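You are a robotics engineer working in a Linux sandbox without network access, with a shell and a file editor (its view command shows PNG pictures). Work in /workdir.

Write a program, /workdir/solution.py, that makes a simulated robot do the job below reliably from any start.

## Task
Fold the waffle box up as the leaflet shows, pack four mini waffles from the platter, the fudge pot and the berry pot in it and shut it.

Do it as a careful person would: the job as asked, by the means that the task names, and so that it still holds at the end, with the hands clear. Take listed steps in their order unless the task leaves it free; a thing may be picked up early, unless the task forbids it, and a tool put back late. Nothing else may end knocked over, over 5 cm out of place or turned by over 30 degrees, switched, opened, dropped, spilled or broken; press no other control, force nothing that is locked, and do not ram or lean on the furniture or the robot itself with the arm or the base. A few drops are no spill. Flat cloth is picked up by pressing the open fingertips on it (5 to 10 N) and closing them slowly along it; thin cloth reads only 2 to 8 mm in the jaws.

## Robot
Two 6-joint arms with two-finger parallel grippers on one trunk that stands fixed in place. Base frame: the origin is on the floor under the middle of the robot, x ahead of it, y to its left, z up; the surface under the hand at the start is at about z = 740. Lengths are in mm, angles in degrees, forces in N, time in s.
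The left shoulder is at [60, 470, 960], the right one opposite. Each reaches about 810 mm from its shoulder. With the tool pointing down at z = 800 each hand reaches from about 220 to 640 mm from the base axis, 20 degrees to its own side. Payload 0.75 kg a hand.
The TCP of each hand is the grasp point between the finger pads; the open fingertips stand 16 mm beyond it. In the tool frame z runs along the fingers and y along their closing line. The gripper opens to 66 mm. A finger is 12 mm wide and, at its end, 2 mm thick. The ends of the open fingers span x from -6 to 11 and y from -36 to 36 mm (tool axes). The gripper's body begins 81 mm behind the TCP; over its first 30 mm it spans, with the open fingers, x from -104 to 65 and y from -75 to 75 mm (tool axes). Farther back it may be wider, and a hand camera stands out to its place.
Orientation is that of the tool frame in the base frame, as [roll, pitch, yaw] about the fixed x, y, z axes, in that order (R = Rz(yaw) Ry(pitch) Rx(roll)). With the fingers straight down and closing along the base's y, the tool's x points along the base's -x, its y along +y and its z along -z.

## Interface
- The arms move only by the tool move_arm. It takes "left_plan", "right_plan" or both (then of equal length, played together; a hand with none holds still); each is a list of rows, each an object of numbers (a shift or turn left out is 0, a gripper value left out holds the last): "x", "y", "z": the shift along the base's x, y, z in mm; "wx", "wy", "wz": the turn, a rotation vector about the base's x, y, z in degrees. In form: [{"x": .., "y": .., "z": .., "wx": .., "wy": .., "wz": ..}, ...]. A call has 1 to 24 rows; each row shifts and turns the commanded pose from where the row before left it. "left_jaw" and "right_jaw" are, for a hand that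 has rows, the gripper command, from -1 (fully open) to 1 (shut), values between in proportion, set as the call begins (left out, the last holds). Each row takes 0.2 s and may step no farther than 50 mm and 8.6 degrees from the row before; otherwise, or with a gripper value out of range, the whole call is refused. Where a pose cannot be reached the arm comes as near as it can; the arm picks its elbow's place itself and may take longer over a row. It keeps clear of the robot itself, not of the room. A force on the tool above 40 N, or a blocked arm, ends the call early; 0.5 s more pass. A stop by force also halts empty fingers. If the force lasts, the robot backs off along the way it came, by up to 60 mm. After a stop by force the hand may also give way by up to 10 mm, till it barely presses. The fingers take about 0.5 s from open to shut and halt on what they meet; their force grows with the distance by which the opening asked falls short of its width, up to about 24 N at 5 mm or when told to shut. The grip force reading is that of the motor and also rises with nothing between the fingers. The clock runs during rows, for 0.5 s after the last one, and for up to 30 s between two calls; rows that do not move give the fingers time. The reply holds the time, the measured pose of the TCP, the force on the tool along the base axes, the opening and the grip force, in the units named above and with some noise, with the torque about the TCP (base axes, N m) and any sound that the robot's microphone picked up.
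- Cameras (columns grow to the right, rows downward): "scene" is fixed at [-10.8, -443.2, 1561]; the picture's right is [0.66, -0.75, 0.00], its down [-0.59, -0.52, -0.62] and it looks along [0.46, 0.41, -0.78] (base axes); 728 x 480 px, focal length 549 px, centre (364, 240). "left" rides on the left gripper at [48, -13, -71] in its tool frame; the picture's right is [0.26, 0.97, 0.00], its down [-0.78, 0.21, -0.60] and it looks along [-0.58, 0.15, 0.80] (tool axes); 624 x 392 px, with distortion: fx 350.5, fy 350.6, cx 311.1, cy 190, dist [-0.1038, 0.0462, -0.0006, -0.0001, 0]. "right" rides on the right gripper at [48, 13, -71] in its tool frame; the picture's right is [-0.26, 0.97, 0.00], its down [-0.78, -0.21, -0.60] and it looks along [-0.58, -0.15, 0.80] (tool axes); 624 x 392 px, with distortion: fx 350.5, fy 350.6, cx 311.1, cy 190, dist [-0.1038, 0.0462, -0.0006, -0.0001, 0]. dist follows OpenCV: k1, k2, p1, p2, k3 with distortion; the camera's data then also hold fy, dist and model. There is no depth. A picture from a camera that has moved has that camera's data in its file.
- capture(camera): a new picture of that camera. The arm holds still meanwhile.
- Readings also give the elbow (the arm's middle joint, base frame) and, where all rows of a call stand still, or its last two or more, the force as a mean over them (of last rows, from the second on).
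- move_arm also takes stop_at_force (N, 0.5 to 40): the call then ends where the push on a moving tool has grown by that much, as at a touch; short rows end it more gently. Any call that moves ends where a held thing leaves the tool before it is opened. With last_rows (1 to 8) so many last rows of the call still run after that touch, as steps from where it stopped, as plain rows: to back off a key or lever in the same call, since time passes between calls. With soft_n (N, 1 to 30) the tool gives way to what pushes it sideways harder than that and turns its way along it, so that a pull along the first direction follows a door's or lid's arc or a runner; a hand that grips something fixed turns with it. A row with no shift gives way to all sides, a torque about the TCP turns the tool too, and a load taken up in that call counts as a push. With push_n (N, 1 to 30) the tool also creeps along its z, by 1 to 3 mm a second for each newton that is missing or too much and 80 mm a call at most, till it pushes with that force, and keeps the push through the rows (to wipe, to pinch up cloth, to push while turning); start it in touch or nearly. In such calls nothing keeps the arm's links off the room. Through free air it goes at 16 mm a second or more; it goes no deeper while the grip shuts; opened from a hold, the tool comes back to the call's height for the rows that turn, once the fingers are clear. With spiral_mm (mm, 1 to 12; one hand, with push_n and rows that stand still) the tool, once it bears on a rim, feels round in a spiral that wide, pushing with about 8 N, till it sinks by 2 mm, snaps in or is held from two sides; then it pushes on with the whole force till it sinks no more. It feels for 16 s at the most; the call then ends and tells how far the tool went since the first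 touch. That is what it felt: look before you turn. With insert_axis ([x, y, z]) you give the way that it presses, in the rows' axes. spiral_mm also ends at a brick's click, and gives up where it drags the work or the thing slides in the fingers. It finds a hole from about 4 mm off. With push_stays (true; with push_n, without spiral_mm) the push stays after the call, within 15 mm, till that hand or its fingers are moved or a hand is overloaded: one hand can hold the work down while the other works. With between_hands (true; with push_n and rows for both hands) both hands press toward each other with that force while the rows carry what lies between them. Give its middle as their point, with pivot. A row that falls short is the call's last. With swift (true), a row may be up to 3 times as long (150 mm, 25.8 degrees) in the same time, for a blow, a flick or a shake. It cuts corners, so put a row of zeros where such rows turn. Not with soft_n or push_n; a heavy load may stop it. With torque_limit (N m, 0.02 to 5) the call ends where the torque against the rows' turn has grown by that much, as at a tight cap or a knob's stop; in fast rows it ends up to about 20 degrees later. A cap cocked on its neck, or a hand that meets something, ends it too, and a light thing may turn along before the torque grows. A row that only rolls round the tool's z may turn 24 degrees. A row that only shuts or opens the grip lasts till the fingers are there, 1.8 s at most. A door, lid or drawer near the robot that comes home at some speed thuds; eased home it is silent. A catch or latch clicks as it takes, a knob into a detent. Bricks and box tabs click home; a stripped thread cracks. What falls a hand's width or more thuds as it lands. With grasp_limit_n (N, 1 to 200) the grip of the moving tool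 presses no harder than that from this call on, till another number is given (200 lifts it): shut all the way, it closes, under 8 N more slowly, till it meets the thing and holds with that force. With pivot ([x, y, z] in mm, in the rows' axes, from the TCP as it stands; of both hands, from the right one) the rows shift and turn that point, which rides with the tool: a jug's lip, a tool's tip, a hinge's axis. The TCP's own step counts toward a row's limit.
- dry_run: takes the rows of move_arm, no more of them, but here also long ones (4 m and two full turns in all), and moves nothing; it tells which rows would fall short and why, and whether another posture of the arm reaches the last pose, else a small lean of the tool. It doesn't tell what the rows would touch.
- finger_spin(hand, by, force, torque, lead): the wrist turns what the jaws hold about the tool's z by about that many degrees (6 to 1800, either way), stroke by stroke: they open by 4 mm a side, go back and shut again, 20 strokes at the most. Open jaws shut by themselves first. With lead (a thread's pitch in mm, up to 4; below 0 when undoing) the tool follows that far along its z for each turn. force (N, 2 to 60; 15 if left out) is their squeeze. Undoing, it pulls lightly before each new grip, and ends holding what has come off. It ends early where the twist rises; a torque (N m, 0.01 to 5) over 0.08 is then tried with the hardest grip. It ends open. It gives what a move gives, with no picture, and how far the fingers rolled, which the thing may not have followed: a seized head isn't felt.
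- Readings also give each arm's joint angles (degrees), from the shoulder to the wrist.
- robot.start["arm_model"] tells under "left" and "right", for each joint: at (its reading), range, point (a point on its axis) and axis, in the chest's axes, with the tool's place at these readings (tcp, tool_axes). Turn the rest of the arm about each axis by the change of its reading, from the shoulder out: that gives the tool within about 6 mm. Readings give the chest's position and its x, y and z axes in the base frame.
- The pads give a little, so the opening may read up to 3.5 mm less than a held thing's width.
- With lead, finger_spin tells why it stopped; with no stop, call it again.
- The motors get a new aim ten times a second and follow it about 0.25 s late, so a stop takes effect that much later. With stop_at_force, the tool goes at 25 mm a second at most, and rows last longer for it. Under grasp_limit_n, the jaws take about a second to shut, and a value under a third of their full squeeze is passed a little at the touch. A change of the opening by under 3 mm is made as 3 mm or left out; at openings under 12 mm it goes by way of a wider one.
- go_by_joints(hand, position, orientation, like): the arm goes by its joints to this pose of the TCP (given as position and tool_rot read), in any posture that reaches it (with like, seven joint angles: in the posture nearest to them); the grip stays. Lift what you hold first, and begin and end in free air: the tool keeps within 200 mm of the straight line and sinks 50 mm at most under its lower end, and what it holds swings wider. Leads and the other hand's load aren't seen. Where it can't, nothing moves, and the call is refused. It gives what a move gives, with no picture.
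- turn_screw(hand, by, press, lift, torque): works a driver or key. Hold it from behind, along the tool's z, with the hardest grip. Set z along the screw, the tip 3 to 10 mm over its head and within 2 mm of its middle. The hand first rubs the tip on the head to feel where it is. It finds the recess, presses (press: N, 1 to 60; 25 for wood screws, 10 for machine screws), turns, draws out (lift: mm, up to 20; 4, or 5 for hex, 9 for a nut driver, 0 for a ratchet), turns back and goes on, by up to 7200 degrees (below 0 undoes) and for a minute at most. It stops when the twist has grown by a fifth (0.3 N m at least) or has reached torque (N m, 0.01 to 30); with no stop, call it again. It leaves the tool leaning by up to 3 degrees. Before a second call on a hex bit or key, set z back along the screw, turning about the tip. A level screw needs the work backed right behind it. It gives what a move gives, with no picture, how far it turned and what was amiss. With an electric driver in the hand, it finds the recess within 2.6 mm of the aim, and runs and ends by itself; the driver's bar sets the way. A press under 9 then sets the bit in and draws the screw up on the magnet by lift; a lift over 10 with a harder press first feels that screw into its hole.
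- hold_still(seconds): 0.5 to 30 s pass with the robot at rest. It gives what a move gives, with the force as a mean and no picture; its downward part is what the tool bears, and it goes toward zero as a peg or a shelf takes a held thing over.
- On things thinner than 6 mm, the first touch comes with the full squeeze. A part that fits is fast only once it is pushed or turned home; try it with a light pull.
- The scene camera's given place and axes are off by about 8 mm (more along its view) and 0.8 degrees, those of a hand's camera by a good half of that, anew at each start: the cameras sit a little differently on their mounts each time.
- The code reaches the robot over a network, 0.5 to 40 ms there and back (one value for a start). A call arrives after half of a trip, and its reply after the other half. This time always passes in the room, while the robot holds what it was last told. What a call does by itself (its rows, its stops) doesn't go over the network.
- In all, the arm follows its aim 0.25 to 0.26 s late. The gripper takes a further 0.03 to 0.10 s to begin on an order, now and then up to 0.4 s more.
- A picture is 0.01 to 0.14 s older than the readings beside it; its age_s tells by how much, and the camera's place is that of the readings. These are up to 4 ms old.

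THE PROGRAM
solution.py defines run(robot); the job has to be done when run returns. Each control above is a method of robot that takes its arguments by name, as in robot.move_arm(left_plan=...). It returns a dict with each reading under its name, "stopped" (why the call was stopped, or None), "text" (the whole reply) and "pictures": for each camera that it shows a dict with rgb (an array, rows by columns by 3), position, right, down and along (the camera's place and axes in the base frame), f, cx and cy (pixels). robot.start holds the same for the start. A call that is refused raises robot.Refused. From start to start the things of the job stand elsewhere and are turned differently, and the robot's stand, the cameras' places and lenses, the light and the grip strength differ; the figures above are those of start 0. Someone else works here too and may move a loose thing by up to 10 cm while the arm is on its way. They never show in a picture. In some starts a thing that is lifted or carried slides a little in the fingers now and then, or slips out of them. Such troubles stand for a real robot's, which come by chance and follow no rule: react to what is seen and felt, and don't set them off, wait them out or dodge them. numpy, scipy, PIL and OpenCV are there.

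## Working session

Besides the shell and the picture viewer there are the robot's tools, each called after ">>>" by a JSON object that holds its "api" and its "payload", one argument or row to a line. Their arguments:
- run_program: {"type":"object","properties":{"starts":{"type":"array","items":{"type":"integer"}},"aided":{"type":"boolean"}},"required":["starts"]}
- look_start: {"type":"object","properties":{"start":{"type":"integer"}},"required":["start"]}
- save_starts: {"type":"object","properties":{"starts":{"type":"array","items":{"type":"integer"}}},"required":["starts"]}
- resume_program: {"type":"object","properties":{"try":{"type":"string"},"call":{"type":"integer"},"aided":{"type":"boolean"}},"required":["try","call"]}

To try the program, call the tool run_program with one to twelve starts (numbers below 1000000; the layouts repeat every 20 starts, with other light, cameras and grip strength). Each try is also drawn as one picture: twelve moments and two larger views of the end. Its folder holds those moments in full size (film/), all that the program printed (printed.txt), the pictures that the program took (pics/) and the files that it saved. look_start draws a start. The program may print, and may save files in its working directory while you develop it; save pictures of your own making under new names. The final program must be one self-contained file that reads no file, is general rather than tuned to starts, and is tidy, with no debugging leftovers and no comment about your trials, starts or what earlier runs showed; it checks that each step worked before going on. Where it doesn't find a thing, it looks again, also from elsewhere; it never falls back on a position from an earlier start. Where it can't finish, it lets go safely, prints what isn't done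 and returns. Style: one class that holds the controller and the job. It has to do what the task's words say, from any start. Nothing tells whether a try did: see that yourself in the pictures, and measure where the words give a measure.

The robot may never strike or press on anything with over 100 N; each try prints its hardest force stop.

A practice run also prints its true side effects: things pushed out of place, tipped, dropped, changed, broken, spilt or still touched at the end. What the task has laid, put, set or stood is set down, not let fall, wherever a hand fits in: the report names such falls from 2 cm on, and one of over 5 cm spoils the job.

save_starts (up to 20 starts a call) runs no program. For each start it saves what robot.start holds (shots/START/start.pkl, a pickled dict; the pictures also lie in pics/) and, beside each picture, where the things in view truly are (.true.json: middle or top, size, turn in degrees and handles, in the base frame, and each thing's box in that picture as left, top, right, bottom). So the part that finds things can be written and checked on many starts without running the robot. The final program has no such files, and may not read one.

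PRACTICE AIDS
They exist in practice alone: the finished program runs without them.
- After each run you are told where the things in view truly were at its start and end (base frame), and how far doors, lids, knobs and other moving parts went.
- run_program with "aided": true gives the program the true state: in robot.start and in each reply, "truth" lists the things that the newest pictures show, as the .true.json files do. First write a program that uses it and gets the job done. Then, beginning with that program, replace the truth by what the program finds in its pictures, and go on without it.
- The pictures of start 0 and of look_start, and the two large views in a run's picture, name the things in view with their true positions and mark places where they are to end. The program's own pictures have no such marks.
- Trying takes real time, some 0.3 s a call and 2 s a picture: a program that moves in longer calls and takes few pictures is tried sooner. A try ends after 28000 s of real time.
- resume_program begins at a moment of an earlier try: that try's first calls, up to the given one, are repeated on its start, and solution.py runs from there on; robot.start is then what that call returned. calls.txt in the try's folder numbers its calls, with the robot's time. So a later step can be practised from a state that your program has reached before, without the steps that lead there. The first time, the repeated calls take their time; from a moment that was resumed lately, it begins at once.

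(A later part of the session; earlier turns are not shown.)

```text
truly, at the start (base frame, mm): waffle box middle [441.0, 104.0, 741.0], turned -8.0 degrees; mini waffle middle [466.0, -248.0, 758.0], turned -94.0 degrees; waffle box inside top [441.0, 106.0, 743.0], turned -8.0 degrees; mini waffle middle [378.0, -329.0, 758.0], turned -95.0 degrees; mini waffle middle [464.0, -332.0, 758.0], turned -89.0 degrees; mini waffle middle [381.0, -245.0, 758.0], turned -90.0 degrees; fudge pot middle [552.0, -251.0, 764.0], turned -83.0 degrees; berry pot middle [550.0, -335.0, 764.0], turned -103.0 degrees; platter middle [464.0, -290.0, 744.0], turned -92.0 degrees; waffle box left front ear middle [307.0, 0.0, 741.0], turned to -0.0 degrees (shut 90.0, open 0.0); waffle box left side middle [325.0, 121.0, 741.0], turned to 0.0 degrees (shut 90.0, open 0.0); waffle box front wall middle [423.0, -17.0, 741.0], turned to -0.0 degrees (shut 90.0, open 0.0); waffle box wall top middle [419.0, -45.0, 741.0], turned to -0.0 degrees (shut 90.0, open 0.0); waffle box inner wall middle [415.0, -74.0, 741.0], turned to 0.0 degrees (shut 90.0, open 0.0); waffle box left back ear middle [342.0, 241.0, 741.0], turned to 0.0 degrees (shut 90.0, open 0.0); waffle box right front ear middle [539.0, -34.0, 741.0], turned to -0.0 degrees (shut 90.0, open 0.0)
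truly, at the end (base frame, mm): waffle box middle [372.0, -27.0, 741.0], turned 4.0 degrees; mini waffle middle [423.0, 12.0, 753.0], turned -86.0 degrees; waffle box inside top [372.0, -25.0, 743.0], turned 4.0 degrees; mini waffle middle [425.0, -57.0, 753.0], turned -86.0 degrees; mini waffle middle [322.0, 6.0, 753.0], turned -86.0 degrees; mini waffle middle [323.0, -63.0, 753.0], turned -86.0 degrees; fudge pot middle [377.0, 10.0, 759.0], turned -89.0 degrees; berry pot middle [412.0, -148.0, 760.0], turned 76.0 degrees; waffle box lid flap middle [353.0, 254.0, 903.0], turned to 61.0 degrees (shut 90.0, open 0.0); waffle box lid middle [358.0, 184.0, 827.0], turned to -0.7 degrees (shut 90.0, open 0.0); waffle box left lid wing middle [272.0, 168.0, 845.0], turned to 90.0 degrees (shut 90.0, open 0.0); waffle box right lid wing middle [446.0, 180.0, 845.0], turned to 90.2 degrees (shut 90.0, open 0.0); platter middle [464.0, -290.0, 744.0], turned -92.0 degrees; waffle box wall top middle [379.0, -120.0, 793.0], turned to 84.9 degrees (shut 90.0, open 0.0); waffle box front wall middle [379.0, -123.0, 767.0], turned to 89.5 degrees (shut 90.0, open 0.0); waffle box inner wall middle [379.0, -116.0, 768.0], turned to 94.3 degrees (shut 90.0, open 0.0)
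truly, parts that move: waffle box left front ear turns from 90 (shut) to 0 (open) degrees: -0 at the start, -19.2 to 145.6 on the way, 89.6 at the end; waffle box left side turns from 90 (shut) to 0 (open) degrees: 0 at the start, 0 to 144.5 on the way, 90 at the end; waffle box front wall turns from 90 (shut) to 0 (open) degrees: -0 at the start, -0.2 to 90.4 on the way, 89.5 at the end; waffle box wall top turns from 90 (shut) to 0 (open) degrees: -0 at the start, -0 to 97.7 on the way, 84.9 at the end; waffle box inner wall turns from 90 (shut) to 0 (open) degrees: 0 at the start, -1.2 to 108.2 on the way, 94.3 at the end; waffle box left back ear turns from 90 (shut) to 0 (open) degrees: 0 at the start, -19.5 to 146.7 on the way, 87.6 at the end; waffle box right front ear turns from 90 (shut) to 0 (open) degrees: -0 at the start, -19.7 to 146 on the way, 89.6 at the end; waffle box left lid wing turns from 90 (shut) to 0 (open) degrees: 0 at the start, -1.6 to 150.5 on the way, 90 at the end
While trying to pack a waffle: the waffle is no longer where it was.
While trying to pack a pot: stopped in row 12 (right hand): the held thing left the tool; the commanded pose is now the measured one.
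While trying to pack a pot: a move fell short.
While trying to pack a pot: a move fell short.
While trying to pack a pot: the pot is no longer where it was.
Not done: pack a pot; shut the box.

start 1023: the program ran to its end; ended at 1537 s after 865 calls; force stops 0; side effects: none; picture: runs/122_start1023/film.png
truly, at the start (base frame, mm): waffle box middle [473.0, 55.0, 741.0], turned -14.0 degrees; mini waffle middle [399.0, -221.0, 758.0], turned -96.0 degrees; waffle box inside top [473.0, 56.0, 743.0], turned -14.0 degrees; mini waffle middle [387.0, -305.0, 758.0], turned -101.0 degrees; mini waffle middle [472.0, -317.0, 758.0], turned -95.0 degrees; mini waffle middle [484.0, -234.0, 758.0], turned -100.0 degrees; fudge pot middle [569.0, -246.0, 764.0], turned -89.0 degrees; berry pot middle [557.0, -329.0, 764.0], turned -109.0 degrees; waffle box left front ear middle [329.0, -35.0, 741.0], turned to -0.0 degrees (shut 90.0, open 0.0); waffle box left side middle [359.0, 84.0, 741.0], turned to 0.0 degrees (shut 90.0, open 0.0); platter middle [477.0, -275.0, 744.0], turned -98.0 degrees; waffle box front wall middle [442.0, -64.0, 741.0], turned to -0.0 degrees (shut 90.0, open 0.0); waffle box wall top middle [435.0, -92.0, 741.0], turned to -0.0 degrees (shut 90.0, open 0.0); waffle box inner wall middle [428.0, -119.0, 741.0], turned to 0.0 degrees (shut 90.0, open 0.0); waffle box left back ear middle [389.0, 202.0, 741.0], turned to 0.0 degrees (shut 90.0, open 0.0); waffle box right front ear middle [556.0, -93.0, 741.0], turned to -0.0 degrees (shut 90.0, open 0.0)
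truly, at the end (base frame, mm): waffle box middle [367.0, -34.0, 741.0], turned 4.0 degrees; waffle box inside top [367.0, -33.0, 743.0], turned 4.0 degrees; platter middle [477.0, -275.0, 744.0], turned -98.0 degrees; waffle box wall top middle [373.0, -128.0, 793.0], turned to 89.2 degrees (shut 90.0, open 0.0); waffle box front wall middle [373.0, -131.0, 767.0], turned to 89.4 degrees (shut 90.0, open 0.0); waffle box inner wall middle [372.0, -124.0, 767.0], turned to 90.0 degrees (shut 90.0, open 0.0); waffle box lid flap middle [372.0, -119.0, 769.0], turned to 86.4 degrees (shut 90.0, open 0.0); waffle box back wall middle [361.0, 63.0, 767.0], turned to 87.6 degrees (shut 90.0, open 0.0); waffle box lid middle [366.0, -27.0, 791.0], turned to 93.3 degrees (shut 90.0, open 0.0); waffle box left side middle [276.0, -40.0, 767.0], turned to 90.7 degrees (shut 90.0, open 0.0); waffle box left lid wing middle [279.0, -36.0, 771.0], turned to 88.8 degrees (shut 90.0, open 0.0)
truly, parts that move: waffle box left front ear turns from 90 (shut) to 0 (open) degrees: -0 at the start, -15.9 to 146.3 on the way, 89.6 at the end; waffle box left side turns from 90 (shut) to 0 (open) degrees: 0 at the start, -0.2 to 143.3 on the way, 90.7 at the end; waffle box front wall turns from 90 (shut) to 0 (open) degrees: -0 at the start, -0.2 to 90.8 on the way, 89.4 at the end; waffle box wall top turns from 90 (shut) to 0 (open) degrees: -0 at the start, -0 to 98.3 on the way, 89.2 at the end; waffle box inner wall turns from 90 (shut) to 0 (open) degrees: 0 at the start, -1.3 to 103.2 on the way, 90 at the end; waffle box left back ear turns from 90 (shut) to 0 (open) degrees: 0 at the start, -16.4 to 145.8 on the way, 90 at the end; waffle box right front ear turns from 90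 (shut) to 0 (open) degrees: -0 at the start, -15.1 to 148.5 on the way, 89.6 at the end; waffle box left lid wing turns from 90 (shut) to 0 (open) degrees: 0 at the start, -0.5 to 149.2 on the way, 88.8 at the end
The box is folded, packed and shut.
```

View /workdir/runs/122_start1022/film.png

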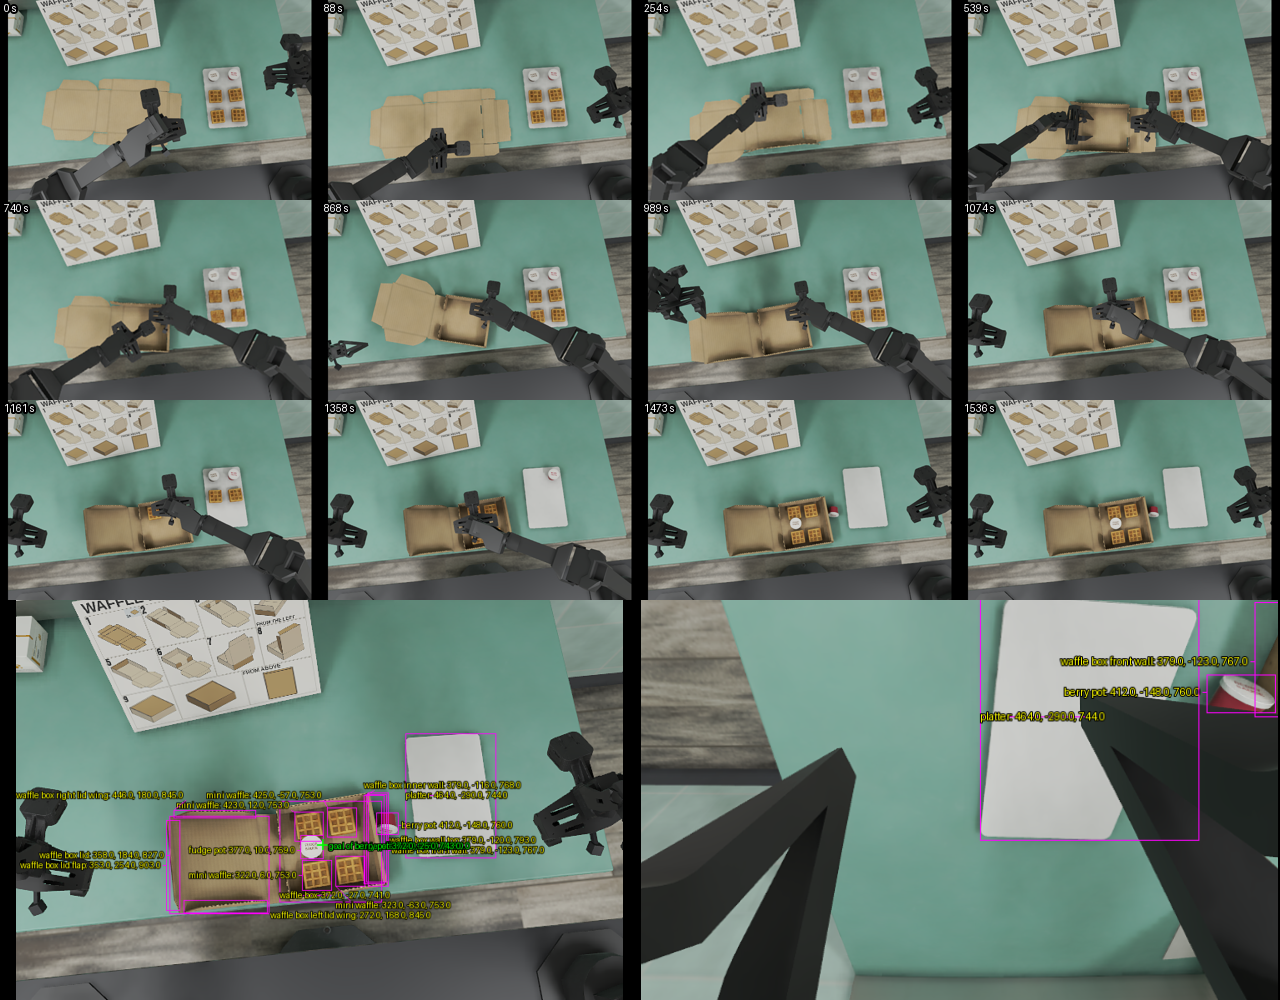

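```bash
cd /workdir; ls runs/122_start1022 | head; ls runs/122_start1022/pics | tail -30; wc -l runs/122_start1022/calls.txt; sed -n 770,893p runs/122_start1022/calls.txt | cut -c1-200
```

```text
calls.txt
film
film.png
pics
printed.txt
solution.py
883_right.json
883_right.png
885_right.json
885_right.png
887_right.json
887_right.png
889_right.json
889_right.png
891_right.json
891_right.png
906_scene.json
906_scene.png
907_left.json
907_left.png
908_right.json
908_right.png
910_scene.json
910_scene.png
911_right.json
911_right.png
913_right.json
913_right.png
915_right.json
915_right.png
917_right.json
917_right.png
919_right.json
919_right.png
922_right.json
922_right.png
893 runs/122_start1022/calls.txt
770 1387.0 s move_arm
771 1388.7 s move_arm
772 1388.7 s capture
773 1388.8 s capture
774 1392.2 s move_arm
775 1392.2 s capture
776 1394.4 s move_arm
777 1395.5 s move_arm
778 1395.5 s capture
779 1396.7 s move_arm
780 1397.8 s move_arm
781 1398.9 s move_arm
782 1400.0 s move_arm
783 1401.2 s move_arm
784 1402.3 s move_arm
785 1403.4 s move_arm
786 1404.5 s move_arm
787 1405.6 s move_arm
788 1406.7 s move_arm
789 1407.8 s move_arm
790 1409.0 s move_arm
791 1410.1 s move_arm
792 1411.2 s move_arm
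793 1412.3 s move_arm
794 1413.4 s move_arm
795 1414.5 s move_arm
796 1415.7 s move_arm
797 1416.8 s move_arm
798 1416.8 s capture
799 1420.3 s move_arm
800 1421.9 s move_arm
801 1425.2 s move_arm
802 1425.9 s go_by_joints
803 1426.6 s go_by_joints
804 1427.5 s move_arm
805 1429.0 s move_arm
806 1431.0 s move_arm
807 1431.9 s move_arm
808 1434.4 s move_arm
809 1435.3 s move_arm
810 1436.6 s move_arm
811 1438.7 s move_arm
812 1439.5 s move_arm
813 1440.6 s move_arm
814 1440.6 s capture
815 1444.5 s move_arm
816 1444.5 s capture
817 1444.5 s capture
818 1447.9 s move_arm
819 1447.9 s capture
820 1449.5 s move_arm
821 1449.5 s capture
822 1451.8 s move_arm
823 1451.8 s capture
824 1453.4 s move_arm
825 1453.4 s capture
826 1456.3 s move_arm
827 1457.4 s move_arm
828 1458.1 s go_by_joints
829 1458.8 s go_by_joints
830 1459.7 s move_arm
831 1461.1 s move_arm
832 1463.2 s move_arm
833 1464.1 s move_arm
834 1466.8 s move_arm
835 1467.7 s move_arm
836 1469.0 s move_arm
837 1471.0 s move_arm
838 1471.7 s move_arm
839 1472.8 s move_arm
840 1472.8 s capture
841 1472.9 s capture
842 1476.9 s move_arm
843 1476.9 s capture
844 1477.0 s capture
845 1480.4 s move_arm
846 1480.4 s capture
847 1482.0 s move_arm
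848 1482.0 s capture
849 1484.2 s move_arm
850 1484.2 s capture
851 1485.8 s move_arm
852 1485.8 s capture
853 1488.4 s move_arm
854 1489.5 s move_arm
855 1490.2 s go_by_joints
856 1490.9 s go_by_joints
857 1491.8 s move_arm
858 1493.2 s move_arm
859 1495.1 s move_arm
860 1496.1 s move_arm
861 1498.8 s move_arm
862 1499.7 s move_arm
863 1501.0 s move_arm
864 1503.2 s move_arm
865 1503.9 s move_arm
866 1505.0 s move_arm
867 1505.0 s capture
868 1505.0 s capture
869 1505.1 s capture
870 1509.3 s move_arm
871 1509.3 s capture
872 1509.3 s capture
873 1512.4 s move_arm
874 1512.4 s capture
875 1514.0 s move_arm
876 1514.0 s capture
877 1516.3 s move_arm
878 1516.3 s capture
879 1517.9 s move_arm
880 1517.9 s capture
881 1520.9 s move_arm
882 1522.0 s move_arm
883 1522.0 s capture
884 1523.0 s move_arm
885 1524.3 s move_arm
886 1526.4 s move_arm
887 1527.5 s move_arm
888 1529.8 s move_arm
889 1530.7 s move_arm
890 1532.0 s move_arm
891 1534.0 s move_arm
892 1534.7 s move_arm
893 1536.0 s move_arm
```

```bash
cd /workdir && cat src/a_base.py src/c_goods.py
```

```text
"""Fold the waffle box, pack four waffles and two pots in it, and shut it.

Lengths are in mm, angles in degrees, forces in N. Places are given in the box's frame unless
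said otherwise: its origin lies on the table under the middle of the box's floor, y runs toward
the lid and x away from the robot. A pose is (place, axes, tip): the point `tip` of the tool is
at `place` and the tool's axes are the columns of `axes`.
"""
import re
from contextlib import suppress
from functools import partial
from types import SimpleNamespace

import cv2
import numpy as np
from scipy.spatial.transform import Rotation

LEFT, RIGHT, SCENE = "left", "right", "scene"
HANDS = (LEFT, RIGHT)
TABLE = 740.0        # height of the table top
TABLE_EDGE = 290.0   # from this x on there is table under the work
TRIES = 4            # for each step of the job
X, Y, Z = np.eye(3)


# ------------------------------------------------------------------------------ geometry

def vec(*values):
    return np.array(values, float)


def unit(v):
    return v / np.linalg.norm(v, axis=-1, keepdims=True)


def cos(angle):
    return np.cos(np.radians(angle))


def sin(angle):
    return np.sin(np.radians(angle))


def atan(rise, run):
    return np.degrees(np.arctan2(rise, run))


def wrap(angle, period=360):
    return (angle + period / 2) % period - period / 2


def turn(rotation_vector):
    return cv2.Rodrigues(np.radians(rotation_vector))[0]


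def turn_between(start, end):
    return Rotation.from_matrix(end @ start.T).as_rotvec(degrees=True)


def steps(start, end, count):
    """Evenly spaced values after `start`, up to `end`."""
    return np.linspace(start, end, count + 1)[1:]


def tool_axes(along, closing):
    return np.column_stack([np.cross(closing, along), closing, along])


def leaning(azimuth, tilt, roll=0):
    """Axes of a tool that points down and, by `tilt`, toward `azimuth`."""
    return turn(azimuth * Z) @ turn(-tilt * Y) @ tool_axes(-Z, Y) @ turn(roll * Z)


def twist(axis, point):
    """Motion per degree about a line, as (turn, shift of the origin)."""
    return np.radians(np.r_[axis, np.cross(point, axis)])


# ----------------------------------------------------------------------------- arm model

JOINT_LOW = vec(-175, -104, 2, -175, -105, -175)
JOINT_HIGH = vec(175, 70, 178, 175, 126, 175)
UPPER_ARM, FOREARM, HAND_LENGTH = vec(60, 0, 300), 300.0, 199.7
SAG = vec(0, 0.132, 0.156, 1.1, 0.66, 2.0)        # lag per N m of the arm's own weight
GIVE = vec(0.6, 0.22, 0.2, 1.1, 0.5, 2.5)         # lag per N m of a push at the fingers
PLAY = vec(0.16, 0.19, 0.21, 0.17, 0.2, 0.15)     # dead band of the friction
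PLAY_PER_LOAD = vec(0, 0.072, 0.031, 0, 0.1, 0)
FINGER = [((-3.5, 10), (-1.5, 3), 17.5), ((-28, 26), (0, 33), -40)]  # x, y spans at two z
LEVER = np.radians([600, 600, 450, 100, 200, 20])  # fingertip travel per degree


def footing(hand, error):
    """The shoulder's place and the axes that the arm stands on, given its shift and tilt."""
    root = vec(60, 470 if hand == LEFT else -470, 960) + error[:3]
    return root, turn(vec(*error[3:5], 0))


def linkage(hand, joints, error=np.zeros(5)):
    """Joint axes, a point on each, and the tool's place and axes, in the base frame."""
    mirror = -1 if hand == LEFT else 1
    root, stand = footing(hand, error)
    base = stand @ turn(mirror * joints[0] * Z)
    fore = base @ turn((joints[1] + joints[2]) * Y)
    rolled = fore @ turn(mirror * joints[3] * Z)
    tool = rolled @ turn(joints[4] * Y) @ turn(mirror * joints[5] * Z)
    elbow = root + base @ turn(joints[1] * Y) @ UPPER_ARM
    wrist = elbow + FOREARM * fore[:, 2]
    return SimpleNamespace(
        axes=np.array([mirror * base[:, 2], base[:, 1], base[:, 1], mirror * fore[:, 2],
                       rolled[:, 1], mirror * tool[:, 2]]),
        points=np.array([root, root, elbow, wrist, wrist, wrist]),
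        tcp=wrist + HAND_LENGTH * tool[:, 2], tool=tool)


def joints_for(hand, tcp, tool, near=None, error=np.zeros(5)):
    """Joint angles for a pose of the TCP, in the posture nearest to `near`."""
    mirror = -1 if hand == LEFT else 1
    root, stand = footing(hand, error)
    wrist, tool = stand.T @ (tcp - HAND_LENGTH * tool[:, 2] - root), stand.T @ tool
    span, upper = np.linalg.norm(wrist), np.linalg.norm(UPPER_ARM)
    if span > upper + FOREARM - 0.5:
        raise RuntimeError(f"a pose is beyond the {hand} arm's reach")
    azimuth, slope = atan(wrist[1], wrist[0]), atan(np.hypot(*wrist[:2]), wrist[2])
    back, on = (np.degrees(np.arccos((a * a + span * span - b * b) / (2 * a * span)))
                for a, b in ((upper, FOREARM), (FOREARM, upper)))
    lift = slope - back - atan(UPPER_ARM[0], UPPER_ARM[2])
    rest = (turn(azimuth * Z) @ turn((slope + on) * Y)).T @ tool
    postures = [vec(mirror * azimuth, lift, slope + on - lift,
                    mirror * atan(k * rest[1, 2], k * rest[0, 2]),
                    k * np.degrees(np.arccos(np.clip(rest[2, 2], -1, 1))),
                    mirror * atan(k * rest[2, 1], -k * rest[2, 0])) for k in (1, -1)]
    if near is None:
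        return postures[0]
    return min((near + wrap(p - near) for p in postures), key=lambda p: np.abs(p - near).sum())


def joint_margin(joints):
    return min((joints - JOINT_LOW).min(), (JOINT_HIGH - joints).min())


def weight_torques(hand, joints):
    arm = linkage(hand, joints)
    upper, fore = np.diff(arm.points[1:4], axis=0)
    held = 0.82 * arm.tool @ vec(-12, 0, 80)
    moments = [0 * Z, 2.1 * upper + 1.28 * fore + held, 1.28 * fore + held, held, held, held]
    return (arm.axes * np.cross(moments, -9.81e-3 * Z)).sum(1)


def push_torques(hand, joints, force, tip):
    arm = linkage(hand, joints)
    return (arm.axes * np.cross(arm.tcp + arm.tool @ tip - arm.points, force)).sum(1) / 1000


# ------------------------------------------------------------------------------ the goods

ON_TABLE, IN_BOX, ON_PLATTER = 0.0, 3.0, 8.0      # the heights that a thing can stand at
CARRIED = 80.0                                    # clears the walls even if the thing has slid


def solid(corners, *levels):
    """The corners of a prism or a cone, from the height and the radius of each of its ends."""
    angles = (np.arange(corners) + 0.5) * 360 / corners
    return np.array([(r * cos(a), r * sin(a), z) for z, r in levels for a in angles])


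# These tests take a picture's hues: its tones less the table's, with the flat card's warmth
# also taken off the redness, which leaves them free of the table's shade of green.
def looks_baked(red, blue, bright):
    return np.minimum(0.13 * bright - blue - 0.38, (bright + 1.2) / 4) / 0.08


def looks_like_sauce(red, blue, bright):
    return np.minimum(red - blue - 0.19 * bright + 0.15, blue + 0.15) / 0.05


def looks_white(red, blue, bright):
    return np.min([red + blue + 0.27, blue + 0.06, blue - red - 0.09, bright + 0.6], 0) / 0.05


def looks_coloured(red, blue, bright):
    return -looks_white(red, blue, bright)


# A thing's look is a list of parts, each drawn over those before it. `spot` tells which part
# gives it away, how far from its axis toward the camera, at what height and over what width.
WAFFLE_LOOK = SimpleNamespace(
    parts=[(solid(4, (0.5, 36), (19.5, 36)), looks_baked)],
    spot=(0, 0, 10, 14), yaws=(0, 30, 60))
POT_ON_WHITE = SimpleNamespace(
    parts=[(solid(16, (0, 17.7), (28.5, 21.3)), looks_like_sauce),
           (solid(16, (28.5, 23.2), (32, 23.2)), looks_white)],
    spot=(0, 17, 8, 4), yaws=(0,))
POT_ON_CARD = SimpleNamespace(
    parts=[(solid(16, (28.5, 27), (32, 27)), looks_coloured), POT_ON_WHITE.parts[1]],
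    spot=(1, 0, 32, 12), yaws=(0,))

# `hold` is the height of the fingertips on a thing; `outside` and `inside` are its looks.
WAFFLE = SimpleNamespace(name="waffle", width=52, hold=7, outside=WAFFLE_LOOK, inside=WAFFLE_LOOK,
                         slots=[(x, y) for x in (52, -52) for y in (36, -32)])
POT = SimpleNamespace(name="pot", width=46, hold=12, outside=POT_ON_WHITE, inside=POT_ON_CARD,
                      slots=[(0, 36), (0, -32)])
GOODS = (WAFFLE, POT)


def apart(first, second):
    return np.hypot(*(first[:2] - second[:2]))


def likeness(look, camera):
    """For each part of a look, how much each pixel is like it: -1 to 1, and 0 if hidden."""
    hues = np.moveaxis(camera.hues, -1, 0)
    images = [np.nan_to_num(test(*hues).clip(-1, 1)) for _, test in look.parts]
    images[-1] = cv2.morphologyEx(images[-1], cv2.MORPH_CLOSE, np.ones((5, 5)))
    return images


def silhouette(look, frame, height, camera):
    """For each pixel, which part of a thing that stands here covers it, counted from 1."""
    drawn = np.zeros(camera.tone.shape[:2], np.uint8)
    for index, (corners, _) in enumerate(look.parts, 1):
        points = vec(*frame[:2], TABLE + height) + corners @ turn(frame[2] * Z).T
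        outline = cv2.convexHull(np.int32(16 * project(camera, points)))
        cv2.fillConvexPoly(drawn, outline, index, cv2.LINE_8, 4)
    return drawn


def fit_thing(look, place, height, camera, images, others=()):
    """The thing near `place` that best explains what `others` leave of a picture, or None."""
    def evidence(frame):
        drawn = silhouette(look, frame, height, camera)
        values = [image[drawn == index] for index, image in enumerate(images, 1)]
        return np.array([(v.clip(0, 1).sum(), -v.clip(-1, 0).sum()) for v in values]).T

    def score(frame):
        confirmed, denied = evidence(frame)
        return confirmed[look.spot[0]] - denied.sum()

    for other in others:
        taken = silhouette(look, other.frame, height, camera) > 0
        images = [np.where(taken, -0.2, image) for image in images]
    frame = max((vec(*place[:2], yaw) for yaw in look.yaws), key=score)
    best, moves = score(frame), [X, -X, Y, -Y] + [2 * Z, -2 * Z] * (len(look.yaws) > 1)
    for step in (4, 2, 1, 0.5):
        last = None
        while best != last and apart(frame, place) < 40:
            last = best
            for move in moves:
                if (trial := score(frame + step * move)) > best:
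                    best, frame = trial, frame + step * move
    pixel = np.linalg.norm(vec(*frame[:2], TABLE + height) - camera.eye) / camera.focal[0]
    confirmed, denied = evidence(frame) * pixel ** 2
    if apart(frame, place) > 35 or confirmed.sum() < 1000 or (confirmed < 40 + 1.8 * denied).any():
        return None
    redness = np.nanmedian(camera.hues[silhouette(look, frame, height, camera) == 1, 0])
    return SimpleNamespace(frame=frame, height=height, redness=redness)


def find_things(kind, camera, inside, wanted):
    """The things of a kind in the box, or outside it, at the places that `wanted` allows."""
    look, height = (kind.inside, IN_BOX) if inside else (kind.outside, ON_PLATTER)
    part, ahead, above, width = look.spot
    things, images = [], likeness(look, camera)
    grid = table_grid((230, 700), (-505, 320), 3, height + above)
    spots = grid + ahead * unit((camera.eye - grid) * (X + Y))
    heat = np.nan_to_num(sample(images[part], project(camera, spots)))
    heat = np.where(wanted(grid), cv2.GaussianBlur(heat, (0, 0), width / 3), -1)
    while heat.max() > 0.1:
        peak = grid[np.unravel_index(heat.argmax(), heat.shape)]
        heat[np.linalg.norm(grid - peak, axis=-1) < 30] = -1
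        if thing := fit_thing(look, peak, height, camera, images, things):
            things.append(thing)
    for _ in range(len(things)):
        place = things.pop(0).frame
        if thing := fit_thing(look, place, height, camera, images, things):
            thing.kind = kind
            things.append(thing)
    return things


def stands_on_platter(thing, camera):
    """Whether more white than table shows at the side of a thing's foot that faces the camera."""
    around = solid(36, (thing.height, thing.kind.width / 2 + 6))
    middle = vec(*thing.frame[:2], TABLE)
    facing = around[around[:, :2] @ (camera.eye - middle)[:2] > 0]
    pixels = project(camera, middle + facing[None])
    white = looks_white(*sample(camera.hues, pixels)[0].T) > 0
    return white.sum() >= (card_and_table(sample(camera.tone, pixels)[0])[2] & ~white).sum()
```

```bash
cd /workdir && cat src/d_poses.py src/e_ctl.py
```

```text
# ---------------------------------------------------------------------------------- poses

OPEN, SHUT = 66, 0
FULL_GRIP = 200
TIP = vec(1.5, 0, 16)             # the point between the ends of the fingers
BASE = vec(0, 0, 0)               # the base frame, raised to the table top, as x, y, yaw

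# Where the box is put for each part of the work, so that the arms reach it: x, y, yaw.
FOR_SIDES, FOR_FRONT, FOR_BACK = vec(385, 75, 0), vec(358, 50, -8), vec(385, 50, -15)
FOR_FLAP, FOR_PACKING = vec(355, 55, 5), vec(370, -30, 3)

FRONT_SCANS = {"front wall": (0, 92), "wall top": (0, 95)}

PARKED = {LEFT: (vec(330, 400, 230), leaning(-15, 0), TIP),
          RIGHT: (vec(330, -400, 230), leaning(15, 0), TIP)}

# Views that calibrate a hand: y of the point looked at, azimuth, tilt, roll and distance.
VIEWS = {
    LEFT: [(120, 5, 45, -105, 320), (240, 50, 45, -150, 240), (240, -85, 15, -15, 280),
           (0, -10, 25, 90, 320), (0, -160, 30, -120, 280), (60, -70, 40, 150, 280),
           (240, 80, 10, 30, 280)],
    RIGHT: [(-120, 100, 20, -30, 320), (-120, 145, 35, 60, 320), (0, 40, 30, -90, 320),
            (-120, -20, 40, 165, 280), (-120, -65, 30, -165, 240), (60, 10, 40, -105, 320),
            (60, 100, 40, 105, 320)]}

# The right hand's views of the goods: x, y and z of its fingertips, azimuth and tilt.
BOX_VIEWS = [(-45, 15, 170, 0, -14), (-30, -45, 230, 90, -14), (15, -75, 230, 120, -21)]
SURVEYS = [(315, -330, 230, 12, 0), (290, -230, 210, 0, 0), (290, -440, 210, 10, 0),
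           (260, -330, 230, 10, -18), (430, -440, 200, 55, 0), (400, -160, 220, 15, 5),
           (400, -400, 180, -10, 5), (330, -330, 220, 95, 0)]


def placed(pose, frame):
    """A pose given in a frame on the table, in the base frame."""
    place, axes, tip = pose
    heading = turn(frame[2] * Z)
    return vec(frame[0], frame[1], TABLE) + heading @ place, heading @ axes, tip


def backed(pose, distance):
    place, axes, tip = pose
    return place - distance * axes[:, 2], axes, tip


def view_pose(hand, target, axes, distance):
    """The pose from which the hand's camera has `target` in the middle of its picture."""
    mirror = -1 if hand == LEFT else 1
    return target, axes, vec(48, 13 * mirror, -71) + distance * vec(-0.58, -0.15 * mirror, 0.8)


def pinch_pose(hinge, out, inside, height, tilt, gap):
    """The jaws astride a panel that lies toward `out`, the inner fingertip `inside` its hinge."""
    axes = turn(tilt * np.cross(out, Z)) @ tool_axes(-Z, np.abs(out))
    return hinge - inside * out + height * Z, axes, TIP - out.sum() * gap / 2 * Y


def wall_pose(hinge, out, angle, radius):
    """The jaws on both faces of a wall that stands at `angle`, `radius` from its hinge."""
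    axis = np.cross(out, Z)
    return (hinge + HALF_CARD * Z + radius * turn(angle * axis) @ out,
            turn((angle - 90) * axis) @ tool_axes(-Z, np.abs(out)), TIP)


def ear_pose(sx, sy, angle, height):
    """The jaws, from above, on both faces of an ear that is folded by `angle`."""
    along = vec(-sx * sin(angle), sy * cos(angle), 0)
    facing = sx if sy > 0 else 1
    return (vec(sx * SIDE_HINGE, sy * EAR_HINGE, height) + 40 * along,
            tool_axes(-Z, np.cross(-Z, facing * along)), TIP)


def ear_angle(sx, sy, camera, state):
    """An ear's fold, from the flutes along its top edge; None if they do not show."""
    angles, radii = np.arange(-12.0, 121), np.arange(8.0, 58)[:, None]
    along = np.stack([-sx * sin(angles), sy * cos(angles), 0 * angles], -1)[:, None]
    edge = radii * along + np.interp(radii, (39.3, 59.2), (48.9, 38.6)) * Z
    edge = edge @ turn(sx * (state[FOLD[f"{SIDES[sx]} side"]] - 90) * Y)
    edge = (edge + vec(sx * SIDE_HINGE, sy * EAR_HINGE, HALF_CARD)) @ turn(-state[2] * Z)
    bright = sample(camera.tone, project(camera, edge + vec(*state[:2], TABLE)))[..., 2]
    ripple = np.abs(2 * bright[:, 4:-4] - bright[:, 8:] - bright[:, :-8]).clip(0, 0.5)
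    ripple = np.convolve(np.median(np.nan_to_num(ripple), 1), np.ones(3) / 3, "same")
    return angles[ripple.argmax()] if ripple.max() > 0.2 else None


def heading(angle):
    """A direction in the box's middle plane: 0 points toward the lid's end, 90 up."""
    return vec(0, cos(angle), sin(angle))


def profile_pose(place, slope, finger=0, lean=0):
    """The jaws in the box's middle plane, coming from `heading(slope)`.

    `finger` moves the point that is put at `place` along the closing line, toward the finger
    that is nearer the lid when the hand points down."""
    closing = heading(slope - 90)
    return place, turn(-lean * closing) @ tool_axes(-heading(slope), closing), TIP + finger * Y


def tray_pose(height, tilt=0):
    """The jaws on the finished front wall, the tray tipped forward by `tilt`."""
    return profile_pose(vec(28, -98.2, 0) + turn(tilt * X) @ vec(0, 4.9, height), 90 + tilt)


def back_hinge(tilt=0):
    return -98.2 * Y + turn(tilt * X) @ vec(0, 194.9, HALF_CARD)


def flap_pose(rise, fold, tilt=0, slope=None):
    """The jaws on the flap, folded by `fold`, when back wall and lid rise at `rise`."""
    place = back_hinge(tilt) + (WALL + LID) * heading(rise) + 22 * heading(rise + fold)
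    return profile_pose(place, rise + fold if slope is None else slope, lean=15)


def wing_pose(sx, rise, fold):
    """The jaws on a wing, folded by `fold`, coming from the flap's end of the lid."""
    along = heading(rise)
    out = sx * cos(fold) * X + sin(fold) * heading(rise + 90)
    place = back_hinge() + sx * WING_HINGE * X + 198 * along + 30 * out
    return place, tool_axes(-cos(25) * along - sin(25) * out, np.cross(out, along)), TIP


def on_front_flap(wall, top, distance):
    """A point on the outer face of the inner wall, `distance` from the front wall's top."""
    return (vec(0, -END_HINGE, HALF_CARD) + WALL * heading(180 - wall)
            + distance * heading(180 - wall - top) + HALF_CARD * heading(270 - wall - top))


def on_back(rise, distance):
    """A point on the outside of the back wall and the lid, when both rise at `rise`."""
    return back_hinge() + distance * heading(rise) + HALF_CARD * heading(rise - 90)


def on_flap(ajar, fold):
    """A point on the outside of the flap, folded by `fold`, when the lid is `ajar`."""
    along = 180 - ajar + fold
    return (back_hinge() + WALL * Z + LID * heading(180 - ajar) + 32 * heading(along)
            + HALF_CARD * heading(along - 90))


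def holding_pose(kind, height, short=0):
    """The jaws on a thing that stands at `height`, or `short` of it; in the thing's frame."""
    return vec(-short, 0, height + kind.hold), leaning(0, 15), vec(3.5, 0, 16)


class WaffleBoxJob:
    """Drives the arms, follows the box by eye, and does the job step by step.

    Whatever goes wrong in a step is raised as RuntimeError; `attempt` then frees the hands,
    looks again and repeats the step from the state that the box is in.
    """

    def __init__(self, robot):
        self.robot, self.reply = robot, robot.start
        self.state = np.zeros(STATE_SIZE)
        self.folds = dict.fromkeys(CARD.names, 0.0)
        self.palettes = dict.fromkeys((SCENE, *HANDS), USUAL_PALETTE)
        self.flat_warmth = USUAL_PALETTE[1]
        self.arms, self.sounds = {}, []
        self.floor_held, self.tray_frame, self.load, self.packed = False, None, None, None

    # --------------------------------------------------------------------------- readings

    @property
    def box(self):
        return self.state[BOX].copy()

    def error(self, hand):
        return self.state[ERRORS[hand]]

    def gap(self, hand):
        return self.reply[f"{hand}_finger_gap"]

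    def read_joints(self, hand):
        return np.delete(self.reply[f"{hand}_joint angles"], 2)

    def read_pose(self, hand):
        tool = Rotation.from_euler("xyz", self.reply[f"{hand}_tool_rot"], degrees=True)
        return vec(*self.reply[f"{hand}_position"]), tool.as_matrix()

    def true_joints(self, hand):
        """The joints' true angles; the tool's pose is read more finely than they are."""
        coarse = self.read_joints(hand)
        fine = joints_for(hand, *self.read_pose(hand), coarse)
        return (fine if np.abs(fine - coarse).max() < 0.3 else coarse) + self.error(hand)[5:11]

    def aim(self, hand, tip=TIP):
        """The pose that the hand is aiming at, in the base frame."""
        arm = linkage(hand, self.arms[hand].aim, self.error(hand))
        return arm.tcp + arm.tool @ tip, arm.tool, tip

    def lag(self, hand):
        """From the fingertips to where they are meant to be, in the base frame."""
        arm = linkage(hand, self.true_joints(hand), self.error(hand))
        return self.aim(hand)[0] - arm.tcp - arm.tool @ TIP

    # ------------------------------------------------------------------------ arm control

    def order_for(self, hand):
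        """The pose to command so that the soft, sticky joints come to rest at the aim."""
        arm = self.arms[hand]
        weight = weight_torques(hand, arm.aim)
        ordered = linkage(hand, arm.strained - self.error(hand)[5:11] - SAG * weight + arm.bias
                          + arm.sense * (PLAY + PLAY_PER_LOAD * np.abs(weight)))
        return ordered.tcp, ordered.tool

    def call(self, control, **options):
        """Use one of the robot's controls; returns why it ended early, if it did."""
        self.reply = control(**options)
        self.sounds += re.findall(r"\w+", self.reply.get("heard") or "")
        return self.reply["stopped"] or "a move fell short" * ("out of reach" in self.reply["text"])

    def restate(self):
        """Give both orders as poses: rows only tell changes, and any stop resets both hands."""
        for _ in range(3):
            stopped = False
            for hand, arm in self.arms.items():
                tcp, tool = arm.order
                angles = Rotation.from_matrix(tool).as_euler("xyz", degrees=True)
                try:
                    stopped |= bool(self.call(
                        self.robot.go_by_joints, hand=hand, position=tcp.tolist(),
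                        orientation=angles.tolist(), like=np.insert(arm.aim, 2, 0).tolist()))
                except self.robot.Refused:
                    arm.order = self.read_pose(hand)
            if not stopped:
                return

    def take_over(self, postures):
        """Begin to control the arms afresh, at these joint angles."""
        for hand, joints in postures.items():
            self.arms[hand] = SimpleNamespace(aim=joints, strained=joints, sense=np.zeros(6),
                                              bias=np.zeros(6), push=np.zeros(3), tip=TIP)
            self.arms[hand].order = self.order_for(hand)
        self.restate()

    def carry_on(self, stop):
        """After a stop: go on if card has only sprung off a finger, else give the step up."""
        if self.load or "left the tool" not in stop:
            self.take_over({hand: self.true_joints(hand) for hand in HANDS})
            raise RuntimeError(stop)
        self.restate()

    def orders_along(self, hand, path, push):
        """The poses to command along a path of joint angles while the push changes to `push`."""
        arm = self.arms[hand]
        orders = [arm.order]
        for joints, force in zip(path, steps(arm.push, push, len(path))):
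            strained = joints + GIVE * push_torques(hand, joints, force, arm.tip)
            change = strained - arm.strained
            arm.sense = np.where(np.abs(change) > 0.01, np.sign(change), arm.sense)
            arm.bias = arm.bias * np.exp(-np.abs(change) / 3)
            arm.aim, arm.strained, arm.push = joints, strained, force
            (tcp, tool), (last_tcp, last_tool) = self.order_for(hand), arm.order
            shift, spin = tcp - last_tcp, turn_between(last_tool, tool)
            part = 1 / max(1, np.linalg.norm(shift) / 49, np.linalg.norm(spin) / 8.5)
            arm.order = last_tcp + part * shift, turn(part * spin) @ last_tool
            orders.append(arm.order)
        return orders

    def play(self, paths, gaps=None, pushes=None, grip=None):
        """Run equally long joint paths; `pushes` are forces that the hands are to end with."""
        for hand, path in paths.items():
            if min(map(joint_margin, path)) < 1:
                raise RuntimeError(f"a pose is beyond the {hand} arm's joints")
        options = {f"{hand}_jaw": float(np.clip(1 - gap / 33, -1, 1))
                   for hand, gap in (gaps or {}).items() if gap is not None}
        if grip:
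            options["grasp_limit_n"] = grip
        pushes = {hand: self.arms[hand].push for hand in paths} | (pushes or {})
        orders = {hand: self.orders_along(hand, path, pushes[hand]) for hand, path in paths.items()}
        done, count = 0, max(map(len, paths.values()))
        while done < count:
            for hand, poses in orders.items():
                part = poses[done:done + 25]
                options[f"{hand}_plan"] = [
                    dict(zip(("x", "y", "z", "wx", "wy", "wz"),
                             np.r_[b[0] - a[0], turn_between(a[1], b[1])].tolist()))
                    for a, b in zip(part, part[1:])]
            stop = self.call(self.robot.move_arm, **options)
            row = re.search(r"row (\d+)", stop)
            done = min(count, done + (int(row.group(1)) if row else 24))
            for hand, poses in orders.items():
                self.arms[hand].order = poses[done]
            if stop:
                self.carry_on(stop)

    def follow(self, ways, speed=25, spin=6, rows=1, **options):
        """Move the hands together, in straight lines, through poses in the base frame."""
        paths = {hand: [self.arms[hand].aim] for hand in ways}
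        last = {hand: self.aim(hand) for hand in ways}
        for poses in zip(*ways.values()):
            legs, count = {}, rows
            for hand, (place, axes, tip) in zip(ways, poses):
                from_place, from_axes, from_tip = last[hand]
                start = from_place + from_axes @ (tip - from_tip)
                legs[hand] = start, place - start, from_axes, turn_between(from_axes, axes), tip
                travel = np.linalg.norm(place - axes @ tip - start + from_axes @ tip)
                count = max(count, travel / speed, np.linalg.norm(legs[hand][3]) / spin)
                last[hand], self.arms[hand].tip = (place, axes, tip), tip
            for hand, (start, shift, from_axes, turning, tip) in legs.items():
                for part in steps(0, 1, int(np.ceil(count))):
                    tool = turn(part * turning) @ from_axes
                    paths[hand].append(joints_for(hand, start + part * shift - tool @ tip, tool,
                                                  paths[hand][-1], self.error(hand)))
        self.play({hand: path[1:] for hand, path in paths.items()}, **options)

    def move(self, hand, *poses, frame=None, gap=None, push=None, **options):
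        """Move one hand through poses in the box's frame; with none, it stays where it is."""
        frame = self.box if frame is None else frame
        way = [placed(pose, frame) for pose in poses] or [self.aim(hand, self.arms[hand].tip)]
        pushes = {} if push is None else {hand: turn(frame[2] * Z) @ push}
        self.follow({hand: way}, gaps={hand: gap}, pushes=pushes, **options)

    def joints_at(self, hand, pose, frame=None):
        place, axes, tip = placed(pose, self.box if frame is None else frame)
        return joints_for(hand, place - axes @ tip, axes, None, self.error(hand))

    def swing(self, hand, pose, frame=None, gap=None):
        """Go to a pose through free air, by the joints."""
        start, end = self.arms[hand].aim, self.joints_at(hand, pose, frame)
        fine = [linkage(hand, joints) for joints in np.linspace(start, end, 13)]
        count = 12 * max(max(np.linalg.norm(b.tcp - a.tcp) / 35,
                             np.linalg.norm(turn_between(a.tool, b.tool)) / 7.5)
                         for a, b in zip(fine, fine[1:]))
        self.arms[hand].tip = pose[2]
        self.play({hand: [*steps(start, end, int(count) + 1), end]}, {hand: gap}, {hand: 0 * Z})
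        if np.linalg.norm(self.lag(hand)) > 7:
            self.restate()

    def settle(self, hand, tolerance=0.8, rounds=4):
        """Trim away what the friction leaves between the hand and its aim."""
        arm = self.arms[hand]
        for _ in range(rounds):
            if np.linalg.norm(self.lag(hand)) <= tolerance:
                break
            miss = arm.aim - self.true_joints(hand)
            matters, onward = np.abs(miss) * LEVER > 0.3, np.sign(miss) == arm.sense
            arm.bias = np.where(matters, np.where(onward, arm.bias + miss, arm.bias / 2), arm.bias)
            arm.sense = np.where(matters, np.sign(miss), arm.sense)
            self.play({hand: [arm.aim]})

    def shift(self, hand, distance, **options):
        """Move the hand by a distance in the base frame."""
        place, axes, tip = self.aim(hand)
        self.follow({hand: [(place + distance, axes, tip)]}, **options)

    def wait(self, seconds):
        if stop := self.call(self.robot.hold_still, seconds=seconds):
            self.carry_on(stop)

    def park(self, hand):
        self.swing(hand, PARKED[hand], BASE, OPEN)

    # ---------------------------------------------------------------------------- looking

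    def picture(self, name):
        raw = self.robot.capture(camera=name)["pictures"][name]
        axes = Rotation.from_matrix(np.column_stack([raw["right"], raw["down"], raw["along"]]))
        picture = SimpleNamespace(
            name=name, eye=vec(*raw["position"]), axes=axes.as_matrix(), tone=tones(raw["rgb"]),
            focal=vec(raw["f"], raw.get("fy", raw["f"])), centre=vec(raw["cx"], raw["cy"]),
            distortion=raw.get("dist", np.zeros(5)))
        if name != SCENE:
            picture.joints = self.read_joints(name)
            hide_fingers(picture, self.gap(name))
        table, picture.warmth = self.palettes[name] = palette(picture, self.palettes[name])
        picture.hues = np.float32(picture.tone - table - self.flat_warmth * X)
        picture.tone = np.float32((picture.tone - table) / vec(picture.warmth, picture.warmth, 1))
        return picture

    def view(self, name):
        return aimed(self.picture(name), self.state)

    def fit_box(self, pictures, start, scans):
        """Fit the box near `start`; `scans` names the folds in doubt and their ranges."""
        spread = np.zeros(STATE_SIZE)
        spread[BOX], spread[FOLDS], spread[FOLD["floor"]] = (20, 20, 6), 1.5, 0
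        state = fit_outline(pictures, start, start, spread, (20, 14, 9, 6, 4), scans)
        expected = start.copy()
        for name, (low, high) in scans.items():
            trials = np.tile(state, (int((high - low) / 3) + 1, 1))
            trials[:, FOLD[name]] = angles = np.linspace(low, high, len(trials))
            scores = [np.subtract(*agreement(pictures, trial)) for trial in trials]
            state = trials[np.argmax(scores - 0.05 * np.abs(angles - self.folds[name]))]
            expected[FOLD[name]], spread[FOLD[name]] = state[FOLD[name]], 6
        state = fit_outline(pictures, state, expected, spread, (5, 4, 3, 2))
        return state, *agreement(pictures, state)

    def look(self, *hands, scans=None):
        """Find the box anew with the scene camera and the cameras of these hands."""
        pictures, scans = [self.picture(name) for name in (SCENE, *hands)], scans or {}
        start = self.state.copy()
        start[FOLDS] = list(self.folds.values())
        fit = self.fit_box(pictures, start, scans)
        if fit[1] < 60 or fit[2] > 0.15 * fit[1]:
            start = search_table(pictures[0], start, start[2] + np.arange(-40, 41, 5))
            fit = max(fit, self.fit_box(pictures, start, scans), key=lambda f: f[1] - f[2])
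        state, confirmed, denied = fit
        if confirmed < 30 or denied > 0.4 * confirmed:
            raise RuntimeError("the box is not seen as it should be")
        self.state = state
        self.folds.update({name: state[FOLD[name]] for name in scans})
        return aimed(pictures[-1], state)

    def calibrate(self):
        """Find the flat blank, and from many views of it the errors of arms and cameras."""
        spread = np.zeros(STATE_SIZE)
        spread[BOX], spread[ERRORS[SCENE]] = (30, 30, 10), SCENE_SPREAD
        pictures = [self.picture(SCENE)]
        self.state[BOX] = 450, 50, 0
        start = search_table(pictures[0], self.state, np.arange(-90, 91, 5))
        self.state = fit_outline(pictures, start, start, spread, (15, 10, 6, 4))
        for hand in HANDS:
            spread[ERRORS[hand]] = ARM_SPREAD
            for y, azimuth, tilt, roll, distance in VIEWS[hand]:
                pose = view_pose(hand, y * Y, leaning(azimuth - self.box[2], tilt, roll), distance)
                if self.reaches(hand, pose):
                    self.swing(hand, pose, gap=OPEN)
                    pictures.append(self.picture(hand))
            self.park(hand)
        expected = np.zeros(STATE_SIZE)
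        expected[BOX] = self.box
        state = fit_outline(pictures, self.state, expected, spread,
                            (40, 30, 22, 15, 10, 6, 4, 3, 2, 2))
        counts = [agreement([picture], state) for picture in pictures]
        agreeing = sum(denied <= 10 + 0.6 * confirmed for confirmed, denied in counts)
        if agreeing < max(11, len(pictures) - 1):
            raise RuntimeError("the views of the blank do not agree")
        self.state, self.flat_warmth = state, np.median([picture.warmth for picture in pictures])

    def reaches(self, hand, *poses, frame=None, margin=3):
        try:
            return all(joint_margin(self.joints_at(hand, pose, frame)) > margin for pose in poses)
        except RuntimeError:
            return False

    def approach(self, hand, pose, gap, scans=None):
        """Hover at a pose and look; follow the box if it turns out to lie elsewhere."""
        for _ in range(3):
            before = self.box
            self.swing(hand, pose, gap=gap)
            camera = self.look(hand, scans=scans)
            if self.is_at(before, 20, 8):
                return camera
        raise RuntimeError("the box does not stay in its place")

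    def is_at(self, frame, distance, angle):
        off = self.box - frame
        return np.hypot(*off[:2]) <= distance and abs(off[2]) <= angle
```

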